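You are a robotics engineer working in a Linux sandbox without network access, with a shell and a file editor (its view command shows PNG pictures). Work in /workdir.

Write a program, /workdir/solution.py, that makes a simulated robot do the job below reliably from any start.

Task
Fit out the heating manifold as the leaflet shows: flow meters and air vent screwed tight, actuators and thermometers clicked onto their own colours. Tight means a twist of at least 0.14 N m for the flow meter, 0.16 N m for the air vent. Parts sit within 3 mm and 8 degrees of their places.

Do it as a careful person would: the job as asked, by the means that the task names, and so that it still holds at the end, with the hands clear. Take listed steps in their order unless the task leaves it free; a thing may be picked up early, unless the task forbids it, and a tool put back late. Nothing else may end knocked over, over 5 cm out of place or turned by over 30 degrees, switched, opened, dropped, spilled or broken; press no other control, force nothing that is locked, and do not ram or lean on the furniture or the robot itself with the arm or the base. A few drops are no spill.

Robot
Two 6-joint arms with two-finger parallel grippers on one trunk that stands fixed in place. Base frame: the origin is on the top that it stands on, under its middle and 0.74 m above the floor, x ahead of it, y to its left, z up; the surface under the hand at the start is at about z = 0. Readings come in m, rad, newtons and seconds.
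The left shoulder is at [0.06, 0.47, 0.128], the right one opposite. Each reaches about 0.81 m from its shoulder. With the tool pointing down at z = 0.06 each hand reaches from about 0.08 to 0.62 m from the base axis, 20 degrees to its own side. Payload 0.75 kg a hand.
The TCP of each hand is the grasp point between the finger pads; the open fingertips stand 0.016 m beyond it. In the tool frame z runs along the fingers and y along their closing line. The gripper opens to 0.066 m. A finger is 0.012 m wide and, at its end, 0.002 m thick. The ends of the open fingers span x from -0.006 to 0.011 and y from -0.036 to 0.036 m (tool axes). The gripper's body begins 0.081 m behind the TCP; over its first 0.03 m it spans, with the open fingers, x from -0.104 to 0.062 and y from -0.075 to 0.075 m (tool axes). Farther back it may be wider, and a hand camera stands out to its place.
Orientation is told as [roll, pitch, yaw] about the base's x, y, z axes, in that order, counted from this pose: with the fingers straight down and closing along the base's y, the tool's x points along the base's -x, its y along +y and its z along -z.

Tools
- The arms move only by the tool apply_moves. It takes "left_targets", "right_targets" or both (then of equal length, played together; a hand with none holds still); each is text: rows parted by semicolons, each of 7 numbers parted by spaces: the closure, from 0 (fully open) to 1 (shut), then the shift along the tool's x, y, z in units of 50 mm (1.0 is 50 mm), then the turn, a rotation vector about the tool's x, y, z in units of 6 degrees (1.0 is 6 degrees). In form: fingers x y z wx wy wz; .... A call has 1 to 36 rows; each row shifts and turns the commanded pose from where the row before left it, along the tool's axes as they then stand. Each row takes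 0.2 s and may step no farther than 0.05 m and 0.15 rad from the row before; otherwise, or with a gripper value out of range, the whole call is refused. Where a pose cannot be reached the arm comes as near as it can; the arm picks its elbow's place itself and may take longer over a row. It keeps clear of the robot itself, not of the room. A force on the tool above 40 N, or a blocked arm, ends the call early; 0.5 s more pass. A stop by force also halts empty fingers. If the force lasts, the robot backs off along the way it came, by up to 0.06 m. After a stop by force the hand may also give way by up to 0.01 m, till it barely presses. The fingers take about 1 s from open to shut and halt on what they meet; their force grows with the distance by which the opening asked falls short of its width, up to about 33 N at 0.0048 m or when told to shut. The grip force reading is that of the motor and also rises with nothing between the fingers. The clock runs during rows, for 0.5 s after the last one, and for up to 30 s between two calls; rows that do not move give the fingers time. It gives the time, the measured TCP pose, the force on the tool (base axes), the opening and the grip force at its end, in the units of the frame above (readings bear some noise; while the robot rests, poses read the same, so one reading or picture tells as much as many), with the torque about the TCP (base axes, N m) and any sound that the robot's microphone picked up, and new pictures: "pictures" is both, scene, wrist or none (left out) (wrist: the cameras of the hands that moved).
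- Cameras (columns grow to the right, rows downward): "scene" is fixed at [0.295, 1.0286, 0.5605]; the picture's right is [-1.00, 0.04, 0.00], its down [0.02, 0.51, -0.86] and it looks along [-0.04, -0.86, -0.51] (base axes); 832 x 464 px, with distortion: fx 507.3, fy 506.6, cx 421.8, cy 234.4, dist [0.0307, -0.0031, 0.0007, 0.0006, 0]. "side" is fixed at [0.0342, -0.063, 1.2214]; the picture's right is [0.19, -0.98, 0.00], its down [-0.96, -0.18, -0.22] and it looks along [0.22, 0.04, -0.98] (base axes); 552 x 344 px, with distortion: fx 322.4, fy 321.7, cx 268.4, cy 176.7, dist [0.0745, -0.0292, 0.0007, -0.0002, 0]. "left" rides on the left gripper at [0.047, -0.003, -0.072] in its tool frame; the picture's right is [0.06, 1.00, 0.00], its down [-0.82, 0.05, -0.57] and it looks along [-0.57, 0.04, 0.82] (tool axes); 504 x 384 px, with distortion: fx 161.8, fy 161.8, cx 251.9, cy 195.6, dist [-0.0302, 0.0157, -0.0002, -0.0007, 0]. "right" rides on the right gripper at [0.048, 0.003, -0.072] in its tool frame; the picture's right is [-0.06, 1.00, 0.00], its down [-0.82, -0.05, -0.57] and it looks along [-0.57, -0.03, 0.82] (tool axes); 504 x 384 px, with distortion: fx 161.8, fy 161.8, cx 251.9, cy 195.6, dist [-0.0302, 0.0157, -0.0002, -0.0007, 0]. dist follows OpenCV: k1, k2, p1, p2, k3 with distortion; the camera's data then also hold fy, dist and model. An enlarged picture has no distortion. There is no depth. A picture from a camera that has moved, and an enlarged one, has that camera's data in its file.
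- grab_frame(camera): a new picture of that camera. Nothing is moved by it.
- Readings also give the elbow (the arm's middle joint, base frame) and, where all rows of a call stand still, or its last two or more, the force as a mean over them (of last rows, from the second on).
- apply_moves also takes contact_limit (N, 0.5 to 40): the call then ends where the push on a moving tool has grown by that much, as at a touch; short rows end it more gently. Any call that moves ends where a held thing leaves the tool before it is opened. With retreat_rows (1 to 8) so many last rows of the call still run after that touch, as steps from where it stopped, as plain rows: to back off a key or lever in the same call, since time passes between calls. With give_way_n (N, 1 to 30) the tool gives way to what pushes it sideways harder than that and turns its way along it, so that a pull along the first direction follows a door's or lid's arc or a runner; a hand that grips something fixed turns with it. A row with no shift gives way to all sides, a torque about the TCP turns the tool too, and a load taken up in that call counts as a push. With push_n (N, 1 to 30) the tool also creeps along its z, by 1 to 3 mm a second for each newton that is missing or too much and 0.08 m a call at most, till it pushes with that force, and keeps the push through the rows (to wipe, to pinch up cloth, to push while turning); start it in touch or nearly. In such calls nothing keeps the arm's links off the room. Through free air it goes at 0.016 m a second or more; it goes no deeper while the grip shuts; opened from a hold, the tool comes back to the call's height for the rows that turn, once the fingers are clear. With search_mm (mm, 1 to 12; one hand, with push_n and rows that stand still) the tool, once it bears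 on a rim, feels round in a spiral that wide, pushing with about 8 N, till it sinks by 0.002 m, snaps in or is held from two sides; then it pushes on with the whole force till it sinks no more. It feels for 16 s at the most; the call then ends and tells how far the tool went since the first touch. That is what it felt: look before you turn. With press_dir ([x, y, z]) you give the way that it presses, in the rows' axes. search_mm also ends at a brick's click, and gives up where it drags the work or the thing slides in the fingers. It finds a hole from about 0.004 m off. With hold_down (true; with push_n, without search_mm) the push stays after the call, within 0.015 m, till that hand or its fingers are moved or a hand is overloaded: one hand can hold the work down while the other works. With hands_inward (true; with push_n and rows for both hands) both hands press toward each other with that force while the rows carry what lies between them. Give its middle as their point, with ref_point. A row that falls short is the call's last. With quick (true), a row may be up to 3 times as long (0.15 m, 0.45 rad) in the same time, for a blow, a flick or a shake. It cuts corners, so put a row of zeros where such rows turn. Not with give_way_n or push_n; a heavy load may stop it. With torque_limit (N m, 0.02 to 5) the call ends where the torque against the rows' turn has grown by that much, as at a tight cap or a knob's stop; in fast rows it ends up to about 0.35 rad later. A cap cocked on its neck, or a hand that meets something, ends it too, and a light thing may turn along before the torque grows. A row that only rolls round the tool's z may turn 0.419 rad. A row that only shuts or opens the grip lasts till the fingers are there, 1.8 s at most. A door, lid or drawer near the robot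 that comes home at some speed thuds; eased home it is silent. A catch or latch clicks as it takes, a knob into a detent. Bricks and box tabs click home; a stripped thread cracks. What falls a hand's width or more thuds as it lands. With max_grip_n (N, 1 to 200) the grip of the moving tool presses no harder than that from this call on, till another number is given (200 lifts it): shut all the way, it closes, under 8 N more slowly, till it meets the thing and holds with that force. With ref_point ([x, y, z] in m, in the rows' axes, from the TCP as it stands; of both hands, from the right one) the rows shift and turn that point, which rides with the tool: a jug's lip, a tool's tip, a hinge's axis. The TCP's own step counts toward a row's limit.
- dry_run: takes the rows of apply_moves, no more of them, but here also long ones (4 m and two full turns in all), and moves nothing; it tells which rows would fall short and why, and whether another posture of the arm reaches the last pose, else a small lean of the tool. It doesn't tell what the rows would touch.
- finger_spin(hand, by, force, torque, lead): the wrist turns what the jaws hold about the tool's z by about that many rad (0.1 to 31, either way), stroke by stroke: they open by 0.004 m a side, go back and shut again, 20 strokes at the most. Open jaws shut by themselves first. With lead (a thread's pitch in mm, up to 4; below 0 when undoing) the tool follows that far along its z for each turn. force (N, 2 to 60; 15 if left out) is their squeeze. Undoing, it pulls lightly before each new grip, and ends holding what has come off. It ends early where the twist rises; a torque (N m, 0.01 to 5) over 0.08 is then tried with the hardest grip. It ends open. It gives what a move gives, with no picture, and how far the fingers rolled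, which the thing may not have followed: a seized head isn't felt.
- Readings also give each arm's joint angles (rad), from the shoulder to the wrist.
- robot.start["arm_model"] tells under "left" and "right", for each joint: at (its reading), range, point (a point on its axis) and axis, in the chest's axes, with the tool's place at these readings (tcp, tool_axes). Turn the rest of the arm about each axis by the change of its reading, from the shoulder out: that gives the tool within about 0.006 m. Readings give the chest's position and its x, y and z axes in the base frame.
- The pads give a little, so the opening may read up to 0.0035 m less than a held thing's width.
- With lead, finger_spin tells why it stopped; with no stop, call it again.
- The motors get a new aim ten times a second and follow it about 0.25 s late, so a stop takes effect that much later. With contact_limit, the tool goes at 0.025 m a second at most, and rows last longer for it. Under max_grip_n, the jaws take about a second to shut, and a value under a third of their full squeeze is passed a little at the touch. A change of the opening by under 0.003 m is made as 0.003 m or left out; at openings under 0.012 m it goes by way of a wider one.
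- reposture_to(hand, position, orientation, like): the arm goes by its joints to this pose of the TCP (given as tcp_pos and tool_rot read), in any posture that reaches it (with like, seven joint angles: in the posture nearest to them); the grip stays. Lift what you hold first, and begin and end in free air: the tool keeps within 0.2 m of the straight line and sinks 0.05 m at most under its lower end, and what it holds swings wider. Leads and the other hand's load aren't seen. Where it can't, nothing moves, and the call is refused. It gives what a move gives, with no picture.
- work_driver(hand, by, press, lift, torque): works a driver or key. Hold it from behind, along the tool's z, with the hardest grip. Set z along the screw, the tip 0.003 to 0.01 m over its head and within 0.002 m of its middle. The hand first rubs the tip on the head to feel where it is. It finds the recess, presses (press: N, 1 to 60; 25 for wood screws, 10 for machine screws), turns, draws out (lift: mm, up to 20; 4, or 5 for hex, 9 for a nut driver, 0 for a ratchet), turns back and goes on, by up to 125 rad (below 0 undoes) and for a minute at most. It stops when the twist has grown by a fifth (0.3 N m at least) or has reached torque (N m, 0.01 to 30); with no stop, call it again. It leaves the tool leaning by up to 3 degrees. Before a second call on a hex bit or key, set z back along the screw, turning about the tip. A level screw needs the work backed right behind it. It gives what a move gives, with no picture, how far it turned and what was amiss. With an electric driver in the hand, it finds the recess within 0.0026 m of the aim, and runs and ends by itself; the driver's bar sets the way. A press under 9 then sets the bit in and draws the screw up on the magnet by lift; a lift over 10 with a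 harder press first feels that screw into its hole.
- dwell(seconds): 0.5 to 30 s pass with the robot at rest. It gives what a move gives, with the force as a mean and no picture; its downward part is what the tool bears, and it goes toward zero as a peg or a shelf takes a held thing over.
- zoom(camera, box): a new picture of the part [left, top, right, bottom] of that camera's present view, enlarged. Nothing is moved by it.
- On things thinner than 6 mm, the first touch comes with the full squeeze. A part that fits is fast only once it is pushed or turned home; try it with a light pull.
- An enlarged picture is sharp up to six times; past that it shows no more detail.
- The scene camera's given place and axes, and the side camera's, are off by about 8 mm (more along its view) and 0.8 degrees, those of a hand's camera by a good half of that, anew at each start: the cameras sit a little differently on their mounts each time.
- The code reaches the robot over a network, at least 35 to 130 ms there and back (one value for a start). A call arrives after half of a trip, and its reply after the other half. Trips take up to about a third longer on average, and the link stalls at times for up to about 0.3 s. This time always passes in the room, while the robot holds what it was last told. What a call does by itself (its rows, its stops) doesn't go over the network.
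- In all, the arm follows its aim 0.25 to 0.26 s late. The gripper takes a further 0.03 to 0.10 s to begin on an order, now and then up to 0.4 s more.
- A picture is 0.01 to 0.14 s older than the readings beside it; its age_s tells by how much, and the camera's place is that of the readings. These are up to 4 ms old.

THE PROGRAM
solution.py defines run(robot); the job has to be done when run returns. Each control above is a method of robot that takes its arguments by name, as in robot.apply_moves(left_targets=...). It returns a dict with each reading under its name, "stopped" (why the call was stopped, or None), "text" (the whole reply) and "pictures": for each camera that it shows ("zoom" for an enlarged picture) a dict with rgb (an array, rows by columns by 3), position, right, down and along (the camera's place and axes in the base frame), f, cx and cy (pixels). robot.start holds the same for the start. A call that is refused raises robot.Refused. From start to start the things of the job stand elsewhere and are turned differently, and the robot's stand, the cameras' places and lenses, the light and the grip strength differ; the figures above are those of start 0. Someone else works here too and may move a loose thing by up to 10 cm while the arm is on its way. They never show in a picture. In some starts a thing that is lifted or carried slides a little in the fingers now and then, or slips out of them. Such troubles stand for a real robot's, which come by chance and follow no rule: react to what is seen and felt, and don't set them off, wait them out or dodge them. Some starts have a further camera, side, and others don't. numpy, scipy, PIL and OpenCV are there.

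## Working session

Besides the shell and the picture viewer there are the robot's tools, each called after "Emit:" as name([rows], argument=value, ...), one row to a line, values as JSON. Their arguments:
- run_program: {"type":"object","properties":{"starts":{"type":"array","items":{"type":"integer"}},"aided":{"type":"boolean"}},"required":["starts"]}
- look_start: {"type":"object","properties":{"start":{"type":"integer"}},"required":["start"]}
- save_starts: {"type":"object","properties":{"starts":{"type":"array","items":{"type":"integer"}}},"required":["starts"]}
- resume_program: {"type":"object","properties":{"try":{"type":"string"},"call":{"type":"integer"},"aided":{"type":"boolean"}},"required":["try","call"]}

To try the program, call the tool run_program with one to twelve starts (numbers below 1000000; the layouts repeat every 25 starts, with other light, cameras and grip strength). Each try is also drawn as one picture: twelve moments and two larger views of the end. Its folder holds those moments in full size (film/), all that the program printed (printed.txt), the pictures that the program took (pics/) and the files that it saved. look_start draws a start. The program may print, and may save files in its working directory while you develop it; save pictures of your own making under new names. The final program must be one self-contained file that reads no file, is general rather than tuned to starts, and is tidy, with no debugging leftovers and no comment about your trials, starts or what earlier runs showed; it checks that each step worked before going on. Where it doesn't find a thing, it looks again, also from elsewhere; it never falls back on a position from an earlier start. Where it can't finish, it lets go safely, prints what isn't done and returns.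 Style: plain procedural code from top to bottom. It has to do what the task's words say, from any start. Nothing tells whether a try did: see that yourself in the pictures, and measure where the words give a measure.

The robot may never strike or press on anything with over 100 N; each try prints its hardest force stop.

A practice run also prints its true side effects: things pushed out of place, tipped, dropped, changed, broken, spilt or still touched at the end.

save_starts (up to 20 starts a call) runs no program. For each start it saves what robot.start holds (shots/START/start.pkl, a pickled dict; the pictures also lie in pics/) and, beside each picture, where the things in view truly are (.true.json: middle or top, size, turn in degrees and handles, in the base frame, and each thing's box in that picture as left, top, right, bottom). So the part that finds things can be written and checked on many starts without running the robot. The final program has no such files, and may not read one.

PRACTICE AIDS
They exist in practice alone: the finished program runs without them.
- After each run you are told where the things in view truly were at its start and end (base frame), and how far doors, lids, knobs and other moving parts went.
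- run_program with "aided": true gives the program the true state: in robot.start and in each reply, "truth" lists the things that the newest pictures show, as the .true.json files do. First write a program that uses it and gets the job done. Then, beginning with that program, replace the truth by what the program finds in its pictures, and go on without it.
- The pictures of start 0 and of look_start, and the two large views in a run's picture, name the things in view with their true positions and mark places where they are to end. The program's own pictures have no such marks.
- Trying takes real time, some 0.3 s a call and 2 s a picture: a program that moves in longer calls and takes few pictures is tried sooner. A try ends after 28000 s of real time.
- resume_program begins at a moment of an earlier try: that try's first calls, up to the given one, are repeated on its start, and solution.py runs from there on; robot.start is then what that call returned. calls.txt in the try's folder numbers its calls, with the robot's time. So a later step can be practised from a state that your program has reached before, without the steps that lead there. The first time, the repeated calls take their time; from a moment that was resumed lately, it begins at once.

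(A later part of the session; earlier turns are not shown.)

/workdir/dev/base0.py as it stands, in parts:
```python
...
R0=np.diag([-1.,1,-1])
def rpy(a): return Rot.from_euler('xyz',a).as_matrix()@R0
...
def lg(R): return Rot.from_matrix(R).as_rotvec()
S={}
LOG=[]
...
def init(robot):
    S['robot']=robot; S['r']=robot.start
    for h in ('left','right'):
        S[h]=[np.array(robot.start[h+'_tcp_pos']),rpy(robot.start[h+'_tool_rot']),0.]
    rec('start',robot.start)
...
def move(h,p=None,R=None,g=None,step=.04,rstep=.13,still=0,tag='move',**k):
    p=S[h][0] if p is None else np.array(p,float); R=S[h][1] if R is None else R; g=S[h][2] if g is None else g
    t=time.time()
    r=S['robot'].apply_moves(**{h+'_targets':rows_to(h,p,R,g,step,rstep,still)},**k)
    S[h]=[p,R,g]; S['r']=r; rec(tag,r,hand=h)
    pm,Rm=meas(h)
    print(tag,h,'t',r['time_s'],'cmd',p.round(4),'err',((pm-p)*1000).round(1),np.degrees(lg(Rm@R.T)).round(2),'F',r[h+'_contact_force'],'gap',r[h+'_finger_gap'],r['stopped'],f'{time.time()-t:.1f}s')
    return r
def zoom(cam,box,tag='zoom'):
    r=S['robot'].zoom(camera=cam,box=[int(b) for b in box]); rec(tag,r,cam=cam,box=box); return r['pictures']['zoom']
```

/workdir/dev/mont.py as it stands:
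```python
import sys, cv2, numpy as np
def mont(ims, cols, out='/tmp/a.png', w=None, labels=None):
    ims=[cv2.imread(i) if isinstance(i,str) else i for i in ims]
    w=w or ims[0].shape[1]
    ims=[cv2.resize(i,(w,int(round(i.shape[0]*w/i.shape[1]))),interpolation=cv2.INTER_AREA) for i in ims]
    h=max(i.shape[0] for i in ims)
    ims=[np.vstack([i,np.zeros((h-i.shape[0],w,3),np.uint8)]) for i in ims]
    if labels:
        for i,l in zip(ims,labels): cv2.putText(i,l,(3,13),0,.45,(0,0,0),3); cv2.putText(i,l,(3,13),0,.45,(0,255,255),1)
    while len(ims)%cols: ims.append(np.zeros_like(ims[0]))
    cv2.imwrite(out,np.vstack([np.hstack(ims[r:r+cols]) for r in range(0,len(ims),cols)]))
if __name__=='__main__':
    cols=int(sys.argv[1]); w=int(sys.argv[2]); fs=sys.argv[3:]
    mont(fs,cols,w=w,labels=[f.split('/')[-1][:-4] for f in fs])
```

View /tmp/a.png

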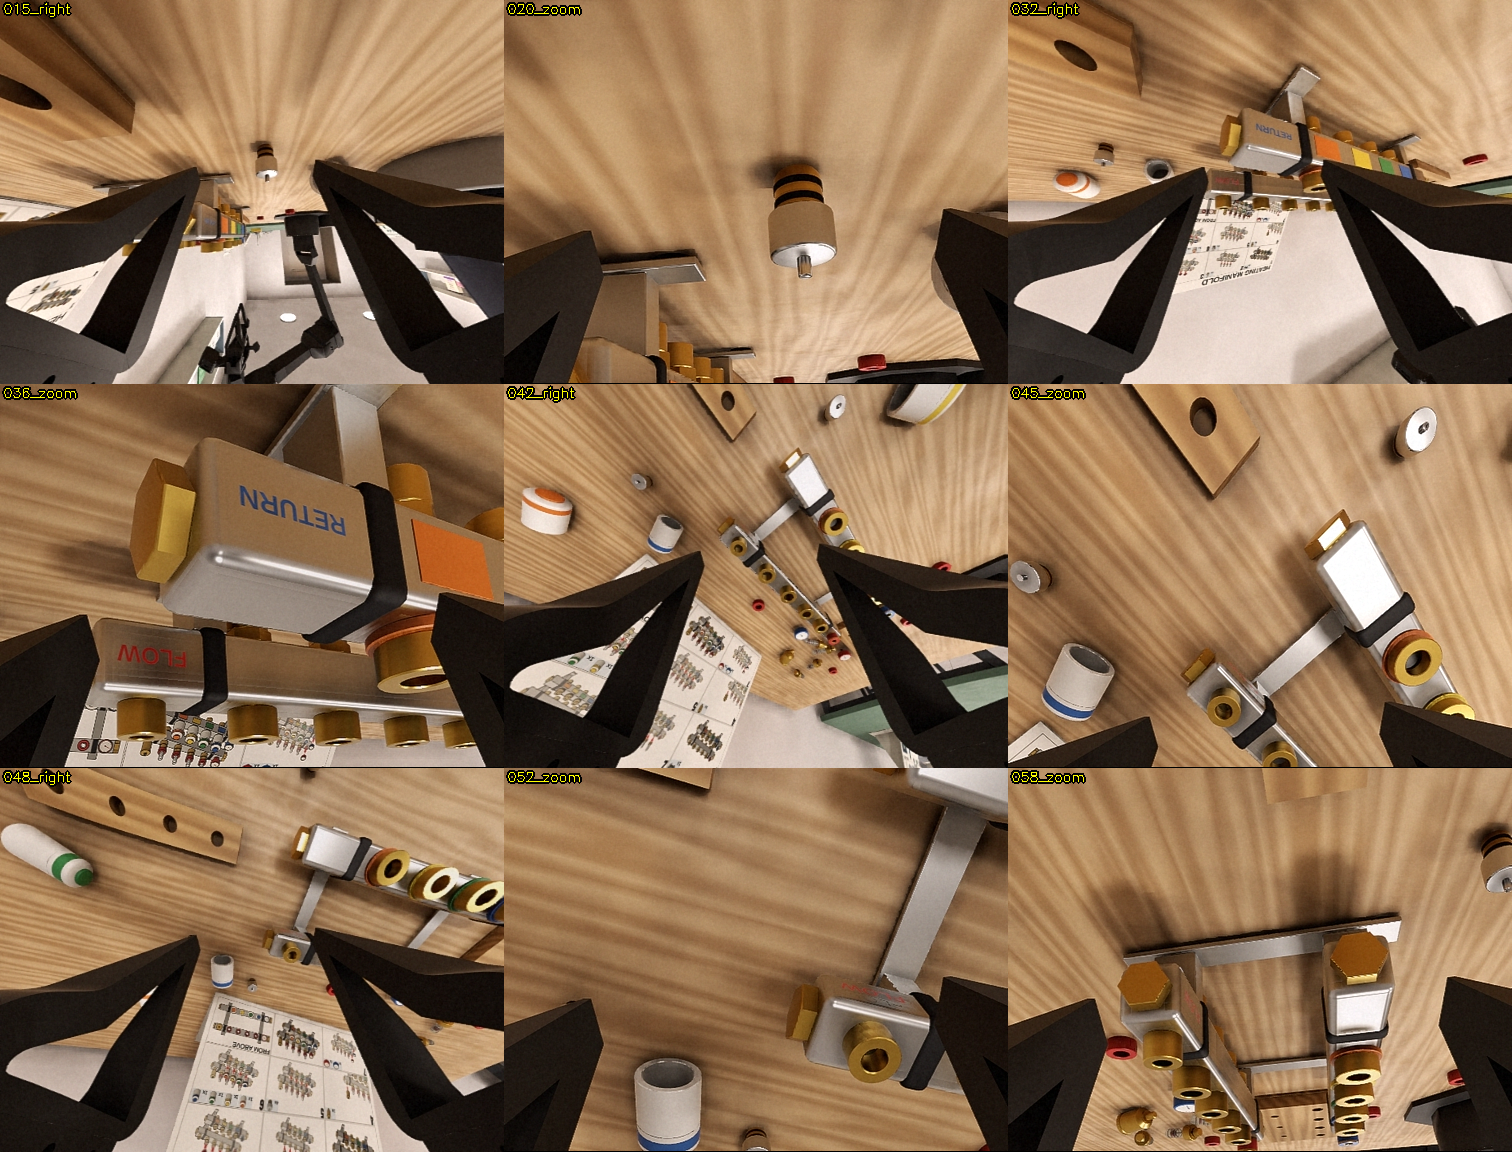

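```bash
cd /workdir; cat >> dev/base0.py <<'EOF'
SH={'left':np.array([.06,.47,.128]),'right':np.array([.06,-.47,.128])}
LO=np.array([-3.054,-1.815,.035,-3.054,-1.832,-3.054]); HI=np.array([3.054,1.221,3.106,3.054,2.199,3.054])
def Ry(a): c,s=np.cos(a),np.sin(a); return np.array([[c,0,s],[0,1,0],[-s,0,c]])
def Rz(a): c,s=np.cos(a),np.sin(a); return np.array([[c,-s,0],[s,c,0],[0,0,1]])
L1=np.hypot(.05955,.3); A1=np.arctan2(.05955,.3); L2=.3; L3=.1997
def fk(h,q):
    A=Rz(q[0]); F=A@Ry(q[1]+q[2]); R=F@Rz(q[3])@Ry(q[4])@Rz(q[5])
    return SH[h]+A@Ry(q[1]+A1)[:,2]*L1+F[:,2]*L2+R[:,2]*L3,R
def ik(h,p,R):
    w=p-R[:,2]*L3-SH[h]; az=np.arctan2(w[1],w[0]); r=np.hypot(w[0],w[1]); d=np.hypot(r,w[2])
    if d>L1+L2-1e-4: return None
    b=np.arccos((d*d-L1*L1-L2*L2)/(2*L1*L2)); up=np.arctan2(r,w[2])-np.arctan2(L2*np.sin(b),L1+L2*np.cos(b))
    M=(Rz(az)@Ry(up+b)).T@R
    return np.array([az,up-A1,b+A1,np.arctan2(M[1,2],M[0,2]),np.arccos(M[2,2]),np.arctan2(M[2,1],-M[2,0])])
def ok(q): return q is not None and (q>LO+.03).all() and (q<HI-.03).all()
def jmove(h,p,R,g=None,tag='jmove',**k):
    g=S[h][2] if g is None else g
    q0=ik(h,S[h][0],S[h][1]); q1=ik(h,np.array(p,float),R)
    if not ok(q1): print('unreachable',p); return None
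    n=1
    while True:
        P=[fk(h,q0+(q1-q0)*i/n) for i in range(n+1)]
        st=[(a[1].T@(b[0]-a[0]),lg(a[1].T@b[1])) for a,b in zip(P,P[1:])]
        if max(max(np.linalg.norm(s[0])/.045,np.linalg.norm(s[1])/.14) for s in st)<1: break
        n+=1
    for i in range(0,n,36):
        rows='; '.join(' '.join(f'{v:.5f}' for v in [g,*(s[0]/.05),*(s[1]/np.radians(6))]) for s in st[i:i+36])
        r=S['robot'].apply_moves(**{h+'_targets':rows},**k)
    S[h]=[np.array(p,float),R,g]; S['r']=r; rec(tag,r,hand=h)
    if r['stopped'] or 'short' in r['text']: print(tag,h,p,r['stopped'],[k for k in r if 'reach' in k])
    return r
def proj(c,P):
    d=np.array(P)-c['position']; z=d@c['along']
    return np.array([c['cx']+c['f']*(d@c['right'])/z, c['cy']+c['f']*(d@c['down'])/z])
def zat(cam,c,P,k=6,tag='zoom'):
    H,W=c['rgb'].shape[:2]; u=proj(c,P); w,h=W/k,H/k
    x=np.clip(u[0]-w/2,0,W-w); y=np.clip(u[1]-h/2,0,H-h)
    return zoom(cam,[x,y,x+w,y+h],tag)
_rec=rec
def rec(tag,r,**k):
    _rec(tag,r,**k)
    import cv2
    for c,p in r.get('pictures',{}).items():
        fn=f'im{len(LOG)-1:04d}_{c}.png'; cv2.imwrite(fn,p['rgb'][...,::-1]); LOG[-1]['pics'][c]['file']=fn
    pickle.dump(LOG,open('log.pkl','wb'))
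EOF
cat dev/base0.py > solution.py; cat >> solution.py <<'EOF'
def run(robot):
    init(robot); rng=np.random.default_rng(1)
    for h,s in (('left',1),('right',-1)):
        jmove(h,[.28,.47*s,.28],rpy([0,0,0]))
    for cam in ('scene','side'):
        try:
            r=robot.grab_frame(camera=cam); rec('fixed',r); c=r['pictures'][cam]
            zat(cam,c,[.34,0,.08],3 if cam=='scene' else 4,'fixedman')
            for P in ([.2,.3,0],[.45,.35,0],[.2,-.3,0],[.45,-.35,0]): zat(cam,c,P,3,'fixedzoom')
        except robot.Refused as e: print(e)
    for h,s in (('left',1),('right',-1)):
        jmove(h,[.28,.47*s,.28],rpy([0,.3,0]))
        for g in (0,.35,.7,1):
            move(h,g=g,still=5,pictures='wrist',tag='fing'); zoom(h,[168,110,336,238],'fing')
        move(h,g=0,still=5)
        for r_,az,z,pitch,yaw in ((.3,0,.22,.3,0),(.3,-.5,.22,.3,0),(.3,-1.0,.22,.3,0),(.3,-1.4,.22,.3,0),(.45,-1.3,.22,.1,0),(.45,-.9,.22,.1,0),(.45,-.9,.22,.1,1.5),(.45,-.9,.22,.1,-1.5),(.52,-.95,.2,0,0),(.56,-.95,.18,-.2,0),(.45,-.5,.2,.1,0),(.45,0,.2,.1,0),(.45,0,.15,.1,0),(.45,-.2,.15,0,3),(.4,-.4,.15,-.4,0),(.4,-.4,.15,.4,0),(.3,0,.25,0,0)):
            az*=s; p=SH[h]*[1,1,0]+[r_*np.cos(az),r_*np.sin(az),z]
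            r=jmove(h,p,Rz(az)@Ry(pitch)@Rz(yaw*.98)@R0,pictures='wrist',tag='survey')
            if r: zoom(h,[60,0,444,230],'survey')
        p,R=np.array([.4,.35*s,.15]),Rz(-.4*s)@R0
        jmove(h,p,R); q=ik(h,p,R)
        for i in range(24):
            q=q+rng.normal(size=6)*(.01 if i<16 else .004)
            jmove(h,*fk(h,q),tag='small')
        jmove(h,[.28,.47*s,.28],rpy([0,0,0]))
EOF
```

```text
(no output)
```

Emit:
run_program(starts=[0,4,9], aided=true)

```text
start 0: the program ran to its end; ended at 154 s after 154 calls; force stops 0; side effects: none; picture: runs/006_start0/film.png
truly, at the start (base frame, m): locking collar middle [0.122, 0.311, 0.007], turned -149.0 degrees; locking collar middle [0.475, 0.118, 0.007], turned -172.0 degrees; locking collar middle [0.494, 0.55, 0.007], turned -152.0 degrees; locking collar middle [0.22, 0.45, 0.007], turned 14.0 degrees; valve insert middle [0.135, -0.265, 0.016], turned 3.0 degrees; valve insert middle [0.497, -0.056, 0.016], turned -119.0 degrees; valve insert middle [0.194, -0.067, 0.016], turned -173.0 degrees; valve insert middle [0.432, -0.18, 0.016], turned -145.0 degrees; yellow actuator middle [0.113, -0.005, 0.02], turned 128.0 degrees; blue actuator middle [0.478, -0.117, 0.02], turned 9.0 degrees; green actuator middle [0.358, -0.339, 0.02], turned 65.0 degrees; orange actuator middle [0.567, -0.249, 0.02], turned -172.0 degrees; flow meter middle [0.589, 0.471, 0.011], turned 133.0 degrees; flow meter middle [0.517, 0.45, 0.011], turned -41.0 degrees; flow meter middle [0.453, 0.344, 0.011], turned -109.0 degrees; flow meter middle [0.453, 0.397, 0.011], turned 38.0 degrees
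truly, at the end (base frame, m): locking collar middle [0.122, 0.311, 0.007], turned -149.0 degrees; locking collar middle [0.475, 0.118, 0.007], turned -172.0 degrees; locking collar middle [0.494, 0.55, 0.007], turned -152.0 degrees; locking collar middle [0.22, 0.45, 0.007], turned 14.0 degrees; valve insert middle [0.135, -0.265, 0.016], turned 3.0 degrees; valve insert middle [0.497, -0.056, 0.016], turned -119.0 degrees; valve insert middle [0.194, -0.067, 0.016], turned -173.0 degrees; valve insert middle [0.432, -0.18, 0.016], turned -145.0 degrees; yellow actuator middle [0.113, -0.005, 0.02], turned 128.0 degrees; blue actuator middle [0.478, -0.117, 0.02], turned 9.0 degrees; green actuator middle [0.358, -0.339, 0.02], turned 65.0 degrees; orange actuator middle [0.567, -0.249, 0.02], turned -172.0 degrees; flow meter middle [0.589, 0.471, 0.011], turned 133.0 degrees; flow meter middle [0.517, 0.45, 0.011], turned -41.0 degrees; flow meter middle [0.453, 0.344, 0.011], turned -109.0 degrees; flow meter middle [0.453, 0.397, 0.011], turned 38.0 degrees
fing left t 6.7 cmd [0.28 0.47 0.28] err [-1.3 -0.5 -1.4] [-0.27  0.    0.08] F [-6.8, -0.9, -6.3] gap 0.066 None 1.2s
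fing left t 9.1 cmd [0.28 0.47 0.28] err [-1.  -0.5 -0.7] [-0.33  0.23  0.1 ] F [-6.2, 0.1, -6.1] gap 0.043 None 1.4s
fing left t 11.4 cmd [0.28 0.47 0.28] err [-1.  -0.5 -0.7] [-0.33  0.23  0.1 ] F [-1.8, -0.3, -2.3] gap 0.02 None 1.5s
fing left t 13.7 cmd [0.28 0.47 0.28] err [-1.  -0.5 -0.7] [-0.33  0.23  0.1 ] F [-2.5, 0.1, -3.1] gap 0.0 None 1.3s
move left t 16.4 cmd [0.28 0.47 0.28] err [-1.  -0.5 -0.7] [-0.33  0.23  0.1 ] F [-1.6, -0.4, -3.1] gap 0.066 None 1.2s
fing right t 81.9 cmd [ 0.28 -0.47  0.28] err [-1.7  0.5 -1.8] [-0.   -0.   -0.11] F [-6.1, -0.3, -7.6] gap 0.066 None 1.7s
fing right t 84.2 cmd [ 0.28 -0.47  0.28] err [-1.3  0.5 -1.1] [ 0.    0.34 -0.11] F [-7.3, -0.1, -7.3] gap 0.043 None 1.5s
fing right t 86.4 cmd [ 0.28 -0.47  0.28] err [-1.3  0.5 -1.1] [ 0.    0.34 -0.11] F [-2.2, 0.6, -1.6] gap 0.02 None 1.4s
fing right t 88.5 cmd [ 0.28 -0.47  0.28] err [-1.3  0.5 -1.1] [ 0.    0.34 -0.11] F [-2.5, 0.0, -2.2] gap 0.0 None 1.5s
move right t 91.2 cmd [ 0.28 -0.47  0.28] err [-1.3  0.5 -1.1] [ 0.    0.34 -0.11] F [-3.1, -0.5, -2.2] gap 0.066 None 1.3s

start 4: the program ran to its end; ended at 164 s after 154 calls; force stops 0; side effects: none; picture: runs/006_start4/film.png
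truly, at the start (base frame, m): locking collar middle [0.529, 0.295, 0.007], turned 127.0 degrees; locking collar middle [0.201, 0.273, 0.007], turned 148.0 degrees; locking collar middle [0.468, 0.09, 0.007], turned -70.0 degrees; locking collar middle [0.26, 0.442, 0.007], turned 0.0 degrees; valve insert middle [0.239, -0.362, 0.016], turned -115.0 degrees; valve insert middle [0.463, -0.118, 0.016], turned -110.0 degrees; valve insert middle [0.062, -0.297, 0.016], turned -131.0 degrees; valve insert middle [0.494, -0.3, 0.016], turned 172.0 degrees; yellow actuator middle [0.382, -0.392, 0.02], turned -6.0 degrees; blue actuator middle [0.416, -0.245, 0.02], turned 21.0 degrees; green actuator middle [0.468, -0.055, 0.02], turned -30.0 degrees; orange actuator middle [0.153, -0.052, 0.02], turned -164.0 degrees; flow meter middle [0.43, 0.369, 0.011], turned -30.0 degrees; flow meter middle [0.267, 0.339, 0.011], turned 14.0 degrees; flow meter middle [0.149, 0.197, 0.011], turned 119.0 degrees; flow meter middle [0.424, 0.522, 0.011], turned 105.0 degrees
truly, at the end (base frame, m): locking collar middle [0.529, 0.295, 0.007], turned 127.0 degrees; locking collar middle [0.201, 0.273, 0.007], turned 148.0 degrees; locking collar middle [0.468, 0.09, 0.007], turned -70.0 degrees; locking collar middle [0.26, 0.442, 0.007], turned 0.0 degrees; valve insert middle [0.239, -0.362, 0.016], turned -115.0 degrees; valve insert middle [0.463, -0.118, 0.016], turned -110.0 degrees; valve insert middle [0.062, -0.297, 0.016], turned -131.0 degrees; valve insert middle [0.494, -0.3, 0.016], turned 172.0 degrees; yellow actuator middle [0.382, -0.392, 0.02], turned -6.0 degrees; blue actuator middle [0.416, -0.245, 0.02], turned 21.0 degrees; green actuator middle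 [0.468, -0.055, 0.02], turned -30.0 degrees; orange actuator middle [0.153, -0.052, 0.02], turned -164.0 degrees; flow meter middle [0.43, 0.369, 0.011], turned -30.0 degrees; flow meter middle [0.267, 0.339, 0.011], turned 14.0 degrees; flow meter middle [0.149, 0.197, 0.011], turned 119.0 degrees; flow meter middle [0.424, 0.522, 0.011], turned 105.0 degrees
fing left t 10.3 cmd [0.28 0.47 0.28] err [-1.6  0.4 -1.7] [-0.66  0.    0.2 ] F [-6.8, -0.3, -7.2] gap 0.066 None 1.3s
fing left t 12.5 cmd [0.28 0.47 0.28] err [-1.8  0.6 -1.9] [-0.71  0.29  0.22] F [-6.1, -0.3, -6.2] gap 0.0429 None 1.3s
fing left t 15.0 cmd [0.28 0.47 0.28] err [-1.8  0.6 -1.9] [-0.71  0.29  0.22] F [-4.8, 0.5, -3.6] gap 0.0201 None 1.3s
fing left t 17.2 cmd [0.28 0.47 0.28] err [-1.8  0.6 -1.9] [-0.71  0.29  0.22] F [-4.6, -0.9, -3.8] gap 0.0 None 1.3s
move left t 20.0 cmd [0.28 0.47 0.28] err [-1.8  0.6 -1.9] [-0.71  0.29  0.22] F [-3.8, -0.7, -3.6] gap 0.066 None 1.2s
fing right t 88.3 cmd [ 0.28 -0.47  0.28] err [-2.1 -1.1 -2.7] [ 1.15  0.   -0.18] F [-6.6, -0.5, -5.9] gap 0.066 None 1.4s
fing right t 90.8 cmd [ 0.28 -0.47  0.28] err [-2.1 -1.  -2.7] [ 1.04  0.23 -0.15] F [-5.4, -0.1, -6.3] gap 0.0429 None 1.6s
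fing right t 93.2 cmd [ 0.28 -0.47  0.28] err [-2.1 -0.7 -2.7] [ 1.15  0.23 -0.19] F [-5.0, 0.2, -5.6] gap 0.0201 None 1.4s
fing right t 95.4 cmd [ 0.28 -0.47  0.28] err [-2.1 -0.7 -2.7] [ 0.87  0.23 -0.04] F [-4.3, 0.2, -4.5] gap 0.0 None 1.4s
move right t 98.2 cmd [ 0.28 -0.47  0.28] err [-2.2 -0.6 -2.7] [ 1.04  0.17 -0.15] F [-4.1, 0.3, -4.2] gap 0.0653 None 1.4s

start 9: the program ran to its end; ended at 154 s after 154 calls; force stops 0; side effects: none; picture: runs/006_start9/film.png
truly, at the start (base frame, m): locking collar middle [0.151, 0.134, 0.007], turned 35.0 degrees; locking collar middle [0.325, 0.519, 0.007], turned -78.0 degrees; locking collar middle [0.54, 0.203, 0.007], turned -162.0 degrees; locking collar middle [0.47, 0.169, 0.007], turned 106.0 degrees; valve insert middle [0.398, -0.205, 0.016], turned 164.0 degrees; valve insert middle [0.485, -0.045, 0.016], turned 47.0 degrees; valve insert middle [0.116, -0.18, 0.016], turned 156.0 degrees; valve insert middle [0.19, -0.527, 0.016], turned 131.0 degrees; yellow actuator middle [0.32, -0.562, 0.02], turned 21.0 degrees; blue actuator middle [0.2, -0.438, 0.02], turned -61.0 degrees; green actuator middle [0.432, -0.297, 0.02], turned 167.0 degrees; orange actuator middle [0.062, -0.258, 0.02], turned -59.0 degrees; flow meter middle [0.231, 0.523, 0.011], turned -9.0 degrees; flow meter middle [0.15, 0.288, 0.011], turned 155.0 degrees; flow meter middle [0.448, 0.369, 0.011], turned 144.0 degrees; flow meter middle [0.469, 0.057, 0.011], turned 109.0 degrees
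truly, at the end (base frame, m): locking collar middle [0.151, 0.134, 0.007], turned 35.0 degrees; locking collar middle [0.325, 0.519, 0.007], turned -78.0 degrees; locking collar middle [0.54, 0.203, 0.007], turned -162.0 degrees; locking collar middle [0.47, 0.169, 0.007], turned 106.0 degrees; valve insert middle [0.398, -0.205, 0.016], turned 164.0 degrees; valve insert middle [0.485, -0.045, 0.016], turned 47.0 degrees; valve insert middle [0.116, -0.18, 0.016], turned 156.0 degrees; valve insert middle [0.19, -0.527, 0.016], turned 131.0 degrees; yellow actuator middle [0.32, -0.562, 0.02], turned 21.0 degrees; blue actuator middle [0.2, -0.438, 0.02], turned -61.0 degrees; green actuator middle [0.432, -0.297, 0.02], turned 167.0 degrees; orange actuator middle [0.062, -0.258, 0.02], turned -59.0 degrees; flow meter middle [0.231, 0.523, 0.011], turned -9.0 degrees; flow meter middle [0.15, 0.288, 0.011], turned 155.0 degrees; flow meter middle [0.448, 0.369, 0.011], turned 144.0 degrees; flow meter middle [0.469, 0.057, 0.011], turned 109.0 degrees
fing left t 9.3 cmd [0.28 0.47 0.28] err [-1.3  0.9 -2.9] [-0.88 -0.11 -0.02] F [-7.7, 0.4, -7.6] gap 0.0659 None 1.4s
fing left t 11.4 cmd [0.28 0.47 0.28] err [-1.4  0.7 -2.9] [-0.99 -0.11  0.02] F [-6.2, 0.6, -6.0] gap 0.0429 None 1.2s
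fing left t 13.5 cmd [0.28 0.47 0.28] err [-0.7  0.9 -2.9] [-0.87  0.17 -0.01] F [-6.8, 0.1, -5.4] gap 0.02 None 1.3s
fing left t 15.9 cmd [0.28 0.47 0.28] err [-0.7  0.9 -3. ] [-0.87  0.17 -0.01] F [-0.6, -0.1, -1.6] gap 0.0 None 1.5s
move left t 18.6 cmd [0.28 0.47 0.28] err [-0.7  0.9 -3. ] [-0.87  0.17 -0.01] F [-0.8, -0.7, -1.5] gap 0.0659 None 1.2s
fing right t 83.2 cmd [ 0.28 -0.47  0.28] err [-1.1 -2.3 -3.6] [ 1.26  0.17 -0.16] F [-6.6, -0.1, -6.7] gap 0.0659 None 1.6s
fing right t 85.3 cmd [ 0.28 -0.47  0.28] err [-0.8 -1.6 -3.7] [1.04 0.18 0.08] F [-6.8, -0.1, -5.6] gap 0.0429 None 1.4s
fing right t 87.6 cmd [ 0.28 -0.47  0.28] err [-0.9 -2.  -3.7] [ 0.98  0.23 -0.02] F [-6.1, 0.0, -4.7] gap 0.02 None 1.5s
fing right t 89.7 cmd [ 0.28 -0.47  0.28] err [-0.8 -2.  -3.7] [ 0.98  0.23 -0.02] F [-2.5, -0.3, -2.5] gap 0.0 None 1.4s
move right t 92.3 cmd [ 0.28 -0.47  0.28] err [-0.8 -2.  -3.7] [ 0.87  0.23 -0.1 ] F [-3.2, 0.1, -2.4] gap 0.0659 None 1.3s
```

```bash
cd /workdir; cat > /tmp/fr.py <<'EOF'
import sys; sys.path.insert(0,'/workdir/dev')
from base0 import *
import glob
np.set_printoptions(suppress=True,linewidth=200,precision=1)
for run in sorted(glob.glob('runs/*'))[-3:]:
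  L=pickle.load(open(run+'/log.pkl','rb'))
  for h in ('left','right'):
    prev=None; rows=[]
    for d in L:
        if d.get('hand')!=h: continue
        qc=ik(h,*d['cmd'][h]); q=ik(h,np.array(d[h+'_tcp_pos']),rpy(d[h+'_tool_rot']))
        if prev is not None: rows.append((d['tag'],(q-prev)*1000,(qc-q)*1000))
        prev=q
    for tag in ('survey','small'):
        dq=np.array([r[1] for r in rows if r[0]==tag]); e=np.array([r[2] for r in rows if r[0]==tag])
        print(run,h,tag,' | '.join(f"{np.mean(e[dq[:,j]>2,j]):5.1f}±{np.std(e[dq[:,j]>2,j]):.1f} {np.mean(e[dq[:,j]<-2,j]):5.1f}±{np.std(e[dq[:,j]<-2,j]):.1f}" for j in range(6)))
for r in rows[5:42]: print(r[0],r[1],r[2])
EOF
python3 /tmp/fr.py 2>/dev/null
```

```text
runs/006_start0 left survey  -2.4±2.5  -0.5±1.4 |  -1.2±6.4 -22.7±5.5 |  18.9±9.2  -6.2±12.5 |  -4.9±3.8  -1.1±4.4 |  -2.6±6.2  -6.8±9.1 |   4.5±7.2  -1.6±3.7
runs/006_start0 left small   2.8±1.5  -1.9±1.6 |   0.0±2.1 -19.7±2.8 |   6.7±6.1  -3.9±4.5 |   1.2±3.3  -0.4±1.9 |  -0.2±3.3  -3.2±3.1 |   0.5±3.9  -0.2±3.6
runs/006_start0 right survey   0.4±2.0  -1.7±3.4 |  -8.0±7.4 -22.5±6.2 |  15.4±8.5   1.7±9.1 |   6.2±3.4   8.5±3.5 |  -6.4±8.2  -8.5±7.5 |  -1.4±4.9  -2.6±3.4
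runs/006_start0 right small   2.4±2.8  -4.3±1.3 |  -3.4±0.0 -21.1±2.2 |   6.5±8.0  -0.5±2.5 |   6.4±3.9   3.4±1.9 |  -5.3±2.9  -7.8±4.5 |  -1.4±3.3  -5.3±3.3
runs/006_start4 left survey  -3.2±1.5  -2.9±5.6 |  -2.0±7.4 -17.4±6.8 |   9.3±9.6   3.4±12.4 |  -1.7±6.1   4.9±5.5 |  -0.8±7.9  -5.1±7.1 |  -3.9±5.3  -0.3±3.5
runs/006_start4 left small   1.1±1.3  -4.5±1.4 |   8.0±2.7 -17.0±1.4 |   9.9±0.0  -5.4±3.5 |  10.4±2.4   7.8±2.0 |   0.3±3.4  -3.5±4.7 |  -1.4±3.3  -3.5±2.7
runs/006_start4 right survey   4.4±4.7   3.7±4.3 |   2.7±4.1 -22.1±6.9 |  10.0±9.1  -8.3±10.0 |  -7.7±6.7   0.5±6.6 |  -1.2±6.5  -0.9±6.0 |   5.4±5.2   2.1±5.8
runs/006_start4 right small   6.1±2.5   1.1±1.1 |   2.4±1.7 -19.1±2.3 |   nan±nan -11.4±2.0 |  -8.0±2.4 -13.0±2.3 |   7.2±0.9  -1.6±1.5 |   7.7±4.3   2.4±2.6
runs/006_start9 left survey   0.0±3.4  -1.3±3.3 |   1.0±5.7 -20.5±5.5 |  11.3±11.8  -2.9±10.0 |   1.3±6.0   4.3±6.3 |  -3.5±6.5  -4.4±6.7 |  -0.5±5.9  -2.4±4.0
runs/006_start9 left small   0.4±1.3  -3.3±1.3 |   3.3±1.2 -13.5±2.0 |  -5.5±3.0 -10.5±1.0 |   9.6±1.6   8.6±2.6 |   4.5±3.3  -0.5±2.5 |  -3.0±2.0  -5.3±2.4
runs/006_start9 right survey   4.7±4.2   6.5±4.3 |   2.4±7.1 -16.8±8.3 |   5.8±9.8  -7.1±8.3 | -10.4±5.1   0.8±4.9 |   2.6±5.6  -1.3±5.9 |   7.4±6.0   4.7±3.9
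runs/006_start9 right small   6.8±2.2   3.5±2.2 |   nan±nan -18.1±2.7 |   6.6±2.7  -7.2±4.7 | -10.0±3.8 -16.8±1.9 |   2.9±2.0   1.1±4.1 |  10.8±3.6   7.1±4.6
move [ 1.  -0.   0.  -1.2 -0.   2.4] [ 18.    1.5 -14.7 -10.6   9.   15.7]
survey [   5.9  257.5  -77.4   -0.9 -179.2    3.7] [ 12.    0.7 -11.3  -9.8   5.4  12. ]
survey [504.   13.1 -14.1  -0.5   2.9   4.6] [  8.1 -12.4   2.8  -9.2   2.5   7.4]
survey [507.9 -10.2   8.9  -9.3  -3.8   7.2] [ 0.2 -2.1 -6.2  0.1  6.3  0.2]
survey [401.3   0.4   3.4  -2.7  -0.9   0.6] [-1.2 -2.6 -9.6  2.7  7.2 -0.5]
survey [-101.4  390.  -577.4   -4.3  -10.6   -0.2] [  0.2  10.2 -19.7   7.    2.4  -0.2]
survey [-404.9    2.6   -8.3    8.9   -1.3   -0.9] [  5.1   7.6 -11.4  -1.9   3.7   0.7]
survey [    1.1     8.3   -15.8    -0.7     7.9 -1467.6] [ 4.  -0.7  4.4 -1.3 -4.1 -1.7]
survey [   2.5   -1.8    3.7   -0.1   -2.7 2930.4] [ 1.5  1.1  0.7 -1.2 -1.5  7.9]
survey [   47.5   239.4  -338.      0.8    -1.1 -1463.7] [ 4.   2.7 -2.1 -2.1 -0.6  1.6]
survey [   2.9   -1.3  101.8   -4.  -287.5    1.6] [  1.1 -19.8  19.3   2.  -12.5   0. ]
survey [-462.1 -215.9  297.8    9.8  215.2   -9.9] [ 13.2 -28.9  18.2  -7.9   0.6  10. ]
survey [-491.9  -16.    19.7    3.9    1.2    8.7] [  5.2 -12.9  -1.5 -11.8  -0.6   1.3]
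survey [  -1.4    0.6  139.7    1.6 -157.3   -5.2] [  6.6  -8.4  17.7 -13.4  -7.4   6.5]
survey [  197.7   -57.4   122.4     0.8  -144.5 -2937.4] [  8.8 -22.7   2.8 -14.1   1.3   3.9]
survey [ 200.4 -403.4  580.3    2.3 -586.3 2925.1] [  8.4 -17.4   7.5 -16.4   0.7  18.8]
survey [   4.1  479.5 -679.2   -8.6  983.6   14.9] [  4.3   8.4 -12.7  -7.8  11.3   3.9]
survey [-404.5 -604.8  418.7    6.1 -192.9   -4.1] [  8.8 -17.    9.  -13.9  -6.1   8. ]
jmove [ 344.8  218.4   76.2   -3.3 -313.   -58.7] [  3.4  -4.7  10.9 -10.6  -1.9   6. ]
small [ 3.5 -0.4  4.7  0.2 -6.2 -8.6] [ 5.  -8.4  4.  -6.6  7.   3.1]
small [ 6.9  0.5  0.5 -1.1 -1.1  7.2] [  6.4 -14.8  -7.  -14.5   4.2  12.2]
small [ -6.2   0.8 -22.5  -1.1   7.6   1.1] [  0.9 -14.   -6.  -13.4   5.6   8.7]
small [-10.7  -0.7  -3.    5.9  22.1  -2.9] [  5.3 -11.    4.  -12.7   3.2  13.7]
small [-5.7 -0.7  1.9  1.8  1.9 -1.1] [  5.1 -11.5   1.4 -13.4   0.9  16.5]
small [-18.4   0.7  -2.   -6.3   2.7  14. ] [  6.8  -4.   -2.3 -18.9   4.6  15.6]
small [ 6.5 -0.9 -2.2 14.   8.8  0.6] [ 5.2 -1.5 -9.5 -4.2  4.7  3.7]
small [ -5.8  -0.9 -10.1   7.   -4.8   2.6] [  3.2   0.2 -15.   -9.5   4.9  13.4]
small [ -0.4  -4.9 -11.1  -7.3  15.6   3.5] [ 13.2 -22.   -3.4 -18.4   0.4  11.5]
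small [  8.3 -13.3   5.6  12.9  -5.8   1.4] [ 10.4 -19.3   9.3 -11.1  -4.5  13.8]
small [  0.9  -1.2   0.5  16.8 -10.8   2.7] [  2.8 -18.4  -3.9  -9.2  -3.4   8.1]
small [ -0.7  -5.8  -1.4   1.   -1.9 -15. ] [  8.5 -19.   -4.8 -15.8  -2.8  11.4]
small [ 1.7 -2.5  0.1 -1.8 -4.9  3.9] [  2.5 -18.6  -8.3 -13.4  -0.8  15.1]
small [ -1.8  -3.7  -2.2  -3.7 -16.9  11.3] [  1.  -16.3 -12.8 -15.    3.4   9. ]
small [-11.   -2.9  -3.7  -0.    1.   -9.9] [  0.6 -20.8  -5.5 -10.9  -1.6  -1.3]
small [  0.2  -3.2 -10.7   5.5  -6.2 -15.3] [  4.6 -15.1  -8.9  -8.8  -2.4   2.7]
small [ -1.1  -1.8  -1.5   3.4   0.1 -10.9] [  6.1 -14.   -6.6 -18.6   4.8  11.2]
small [-2.8  0.9 -0.9 -2.4  0.7  2.8] [  2.7 -12.4  -7.1 -14.9   2.8   8.2]
```

```bash
cd /workdir
python3 - <<'EOF'
import pickle,sys,cv2
sys.path.insert(0,'dev'); from mont import mont
ims=[];lab=[]
for s in (0,4,9):
    L=pickle.load(open(f'runs/006_start{s}/log.pkl','rb'))
    F=[d for d in L if d['tag']=='fing' and 'zoom' in d['pics']]
    for i in (0,2,4,7): ims.append(f'runs/006_start{s}/'+F[i]['pics']['zoom']['file']); lab.append(f'{s} {i}')
for s in (4,9):
    L=pickle.load(open(f'runs/006_start{s}/log.pkl','rb'))
    F=[d for d in L if d['tag']=='survey' and 'zoom' in d['pics']]
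    for i in (1,5,18,22): ims.append(f'runs/006_start{s}/'+F[i]['pics']['zoom']['file']); lab.append(f'{s} {i}')
    print(cv2.imread(ims[-1]).shape)
mont(ims,4,w=420,labels=lab)
EOF
```

```text
(383, 504, 3)
(383, 504, 3)
```

View /tmp/a.png

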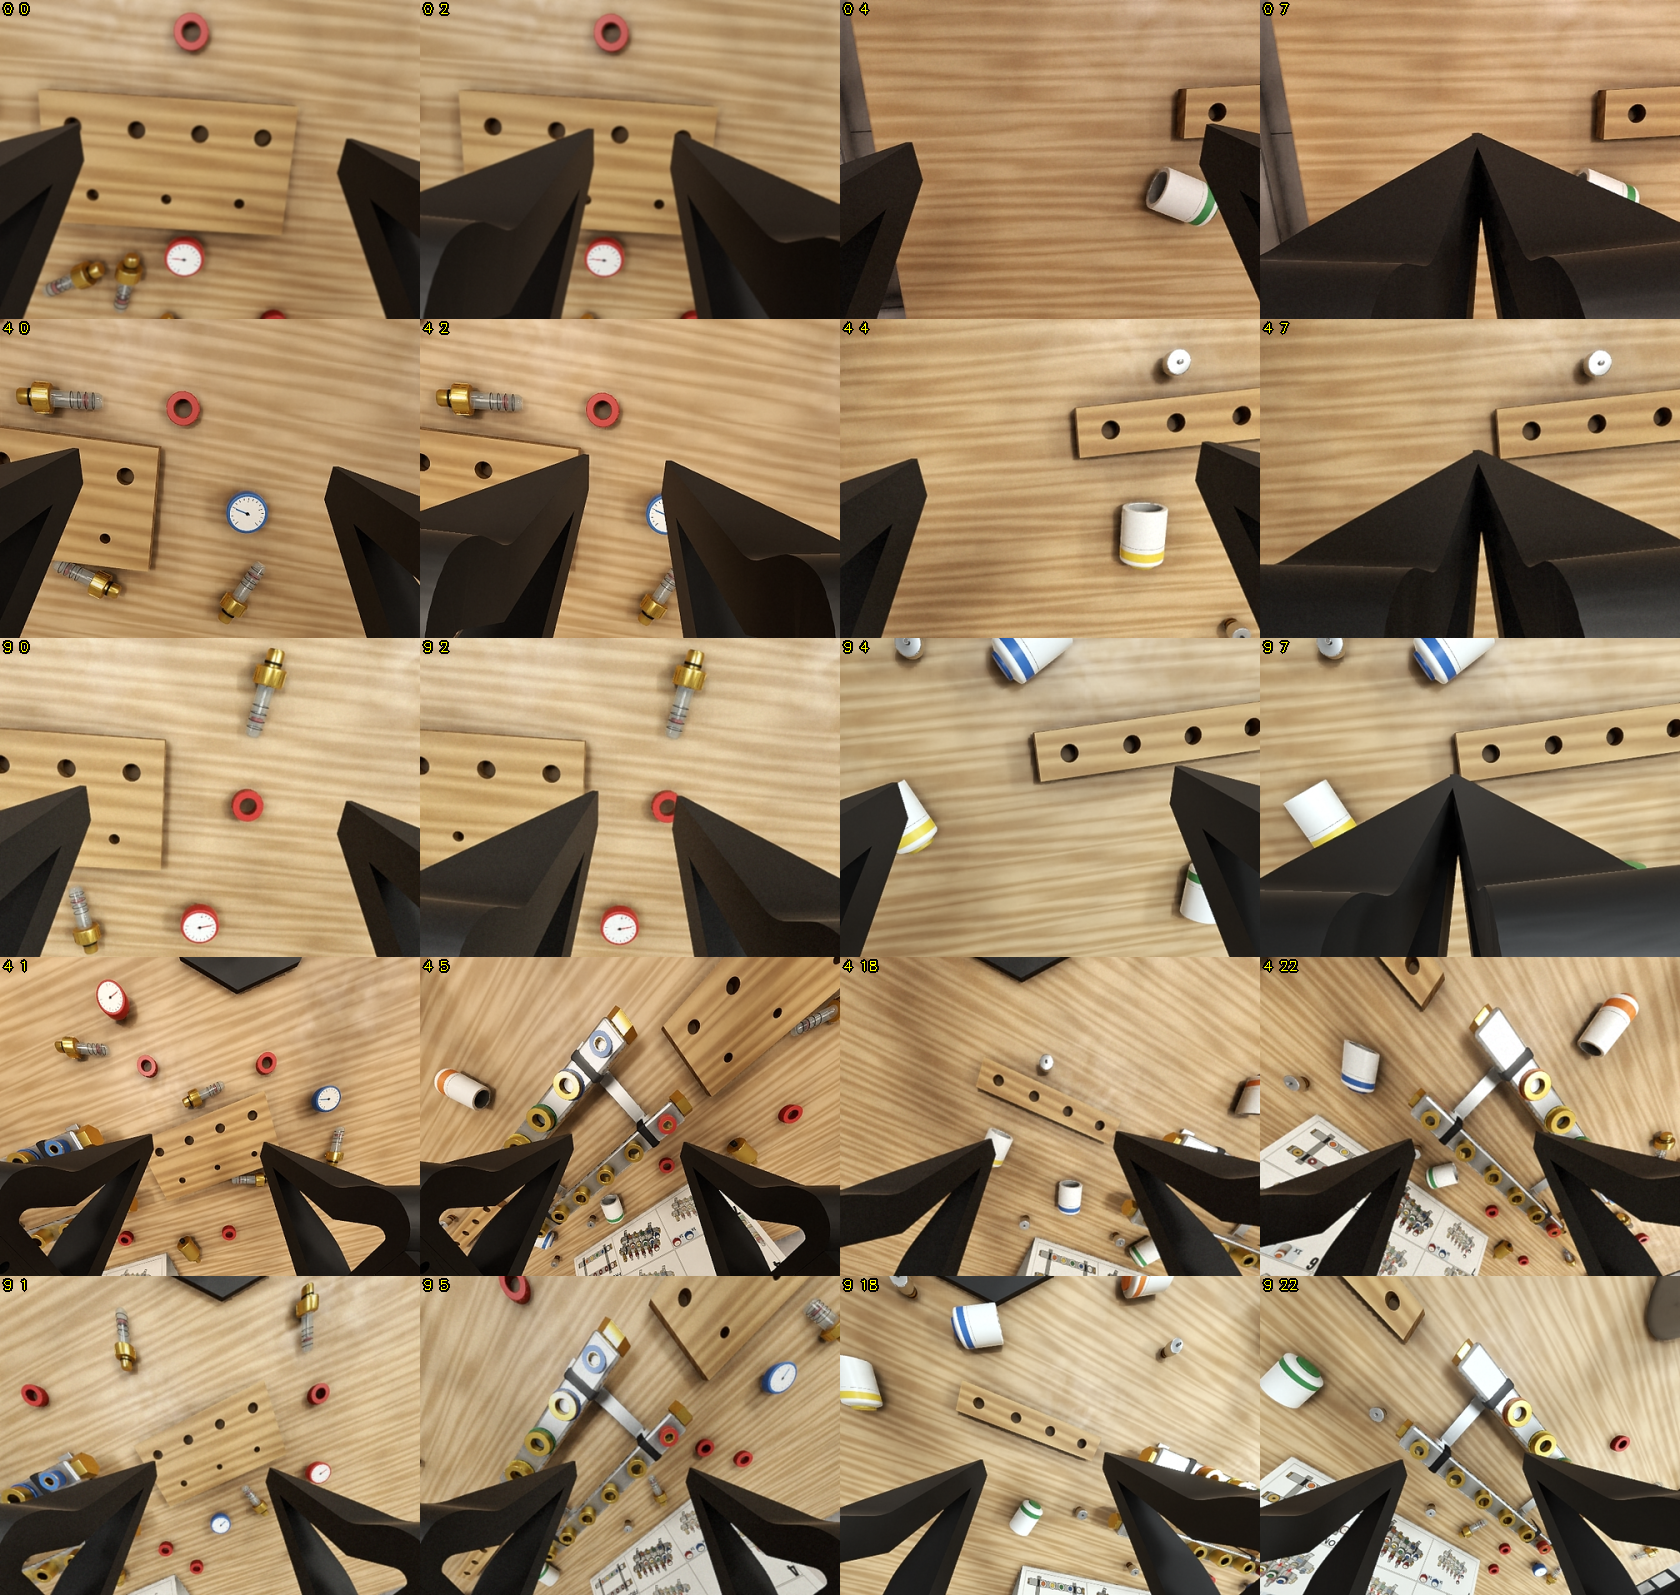

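```bash
cd /workdir; cat dev/base0.py > solution.py; cat >> solution.py <<'EOF'
def at(h,P,dist,pitch,k,az=None,tag='close',yaw=0):
    P=np.array(P); a=np.arctan2(P[1]-SH[h][1],P[0]-SH[h][0]) if az is None else az
    R=Rz(a)@Ry(pitch)@Rz(yaw)@R0
    cam=P-R@np.array([-.25,0,.968])*dist
    p=cam-R@np.array([.047,0,-.072])
    jmove(h,[*S[h][0][:2],.22],S[h][1]); jmove(h,[p[0],p[1],.22],R); r=jmove(h,p,R,pictures='wrist',tag=tag)
    if r: zat(h,r['pictures'][h],P,k,tag)
def run(robot):
    init(robot)
    for h,s in (('left',1),('right',-1)):
        jmove(h,[.28,.47*s,.28],rpy([0,0,0]))
    c=robot.start['pictures']['scene']
    for P in ([.424,.522,.011],[.355,.50,.02],[.53,.2,.015],[.468,-.055,.02],[.40,.1,.07],[.29,.1,.07],[.18,.31,.02]):
        zat('scene',c,P,6,'scene')
    at('left',[.424,.522,.011],.15,.2,3.5)
    at('left',[.26,.442,.007],.14,0,6)
    at('left',[.355,.50,.02],.14,0,4)
    at('left',[.53,.2,.015],.17,0,3.5)
    jmove('left',[.28,.47,.28],rpy([0,0,0]))
    at('right',[.382,-.392,.02],.16,.2,3.5)
    at('right',[.382,-.392,.02],.16,-.7,3.5,az=-.9)
    at('right',[.494,-.3,.016],.14,-.8,6)
    at('right',[.494,-.3,.016],.14,0,6)
    at('right',[.28,-.07,.09],.15,-.3,4)
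    at('right',[.39,-.1,.09],.15,-.3,3)
EOF
```

```text
(no output)
```

Emit:
run_program(starts=[4], aided=true)

```text
start 4: the program ran to its end; ended at 54 s after 47 calls; force stops 0; side effects: none; picture: runs/007_start4/film.png
truly, at the start (base frame, m): locking collar middle [0.529, 0.295, 0.007], turned 127.0 degrees; locking collar middle [0.201, 0.273, 0.007], turned 148.0 degrees; locking collar middle [0.468, 0.09, 0.007], turned -70.0 degrees; locking collar middle [0.26, 0.442, 0.007], turned 0.0 degrees; valve insert middle [0.239, -0.362, 0.016], turned -115.0 degrees; valve insert middle [0.463, -0.118, 0.016], turned -110.0 degrees; valve insert middle [0.062, -0.297, 0.016], turned -131.0 degrees; valve insert middle [0.494, -0.3, 0.016], turned 172.0 degrees; yellow actuator middle [0.382, -0.392, 0.02], turned -6.0 degrees; blue actuator middle [0.416, -0.245, 0.02], turned 21.0 degrees; green actuator middle [0.468, -0.055, 0.02], turned -30.0 degrees; orange actuator middle [0.153, -0.052, 0.02], turned -164.0 degrees; flow meter middle [0.43, 0.369, 0.011], turned -30.0 degrees; flow meter middle [0.267, 0.339, 0.011], turned 14.0 degrees; flow meter middle [0.149, 0.197, 0.011], turned 119.0 degrees; flow meter middle [0.424, 0.522, 0.011], turned 105.0 degrees
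truly, at the end (base frame, m): locking collar middle [0.529, 0.295, 0.007], turned 127.0 degrees; locking collar middle [0.201, 0.273, 0.007], turned 148.0 degrees; locking collar middle [0.468, 0.09, 0.007], turned -70.0 degrees; locking collar middle [0.26, 0.442, 0.007], turned 0.0 degrees; valve insert middle [0.239, -0.362, 0.016], turned -115.0 degrees; valve insert middle [0.463, -0.118, 0.016], turned -110.0 degrees; valve insert middle [0.062, -0.297, 0.016], turned -131.0 degrees; valve insert middle [0.494, -0.3, 0.016], turned 172.0 degrees; yellow actuator middle [0.382, -0.392, 0.02], turned -6.0 degrees; blue actuator middle [0.416, -0.245, 0.02], turned 21.0 degrees; green actuator middle [0.468, -0.055, 0.02], turned -30.0 degrees; orange actuator middle [0.153, -0.052, 0.02], turned -164.0 degrees; flow meter middle [0.43, 0.369, 0.011], turned -30.0 degrees; flow meter middle [0.267, 0.339, 0.011], turned 14.0 degrees; flow meter middle [0.149, 0.197, 0.011], turned 119.0 degrees; flow meter middle [0.424, 0.522, 0.011], turned 105.0 degrees
unreachable [np.float64(0.5339019749411185), np.float64(0.1977584399274426), 0.22]
unreachable [ 0.45935691 -0.31356987  0.06886308]
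```

```bash
cd /workdir; d=$(ls -d runs/* | tail -1); cd $d; python3 /workdir/dev/mont.py 4 416 im*_zoom.png
```

```text
(no output)
```

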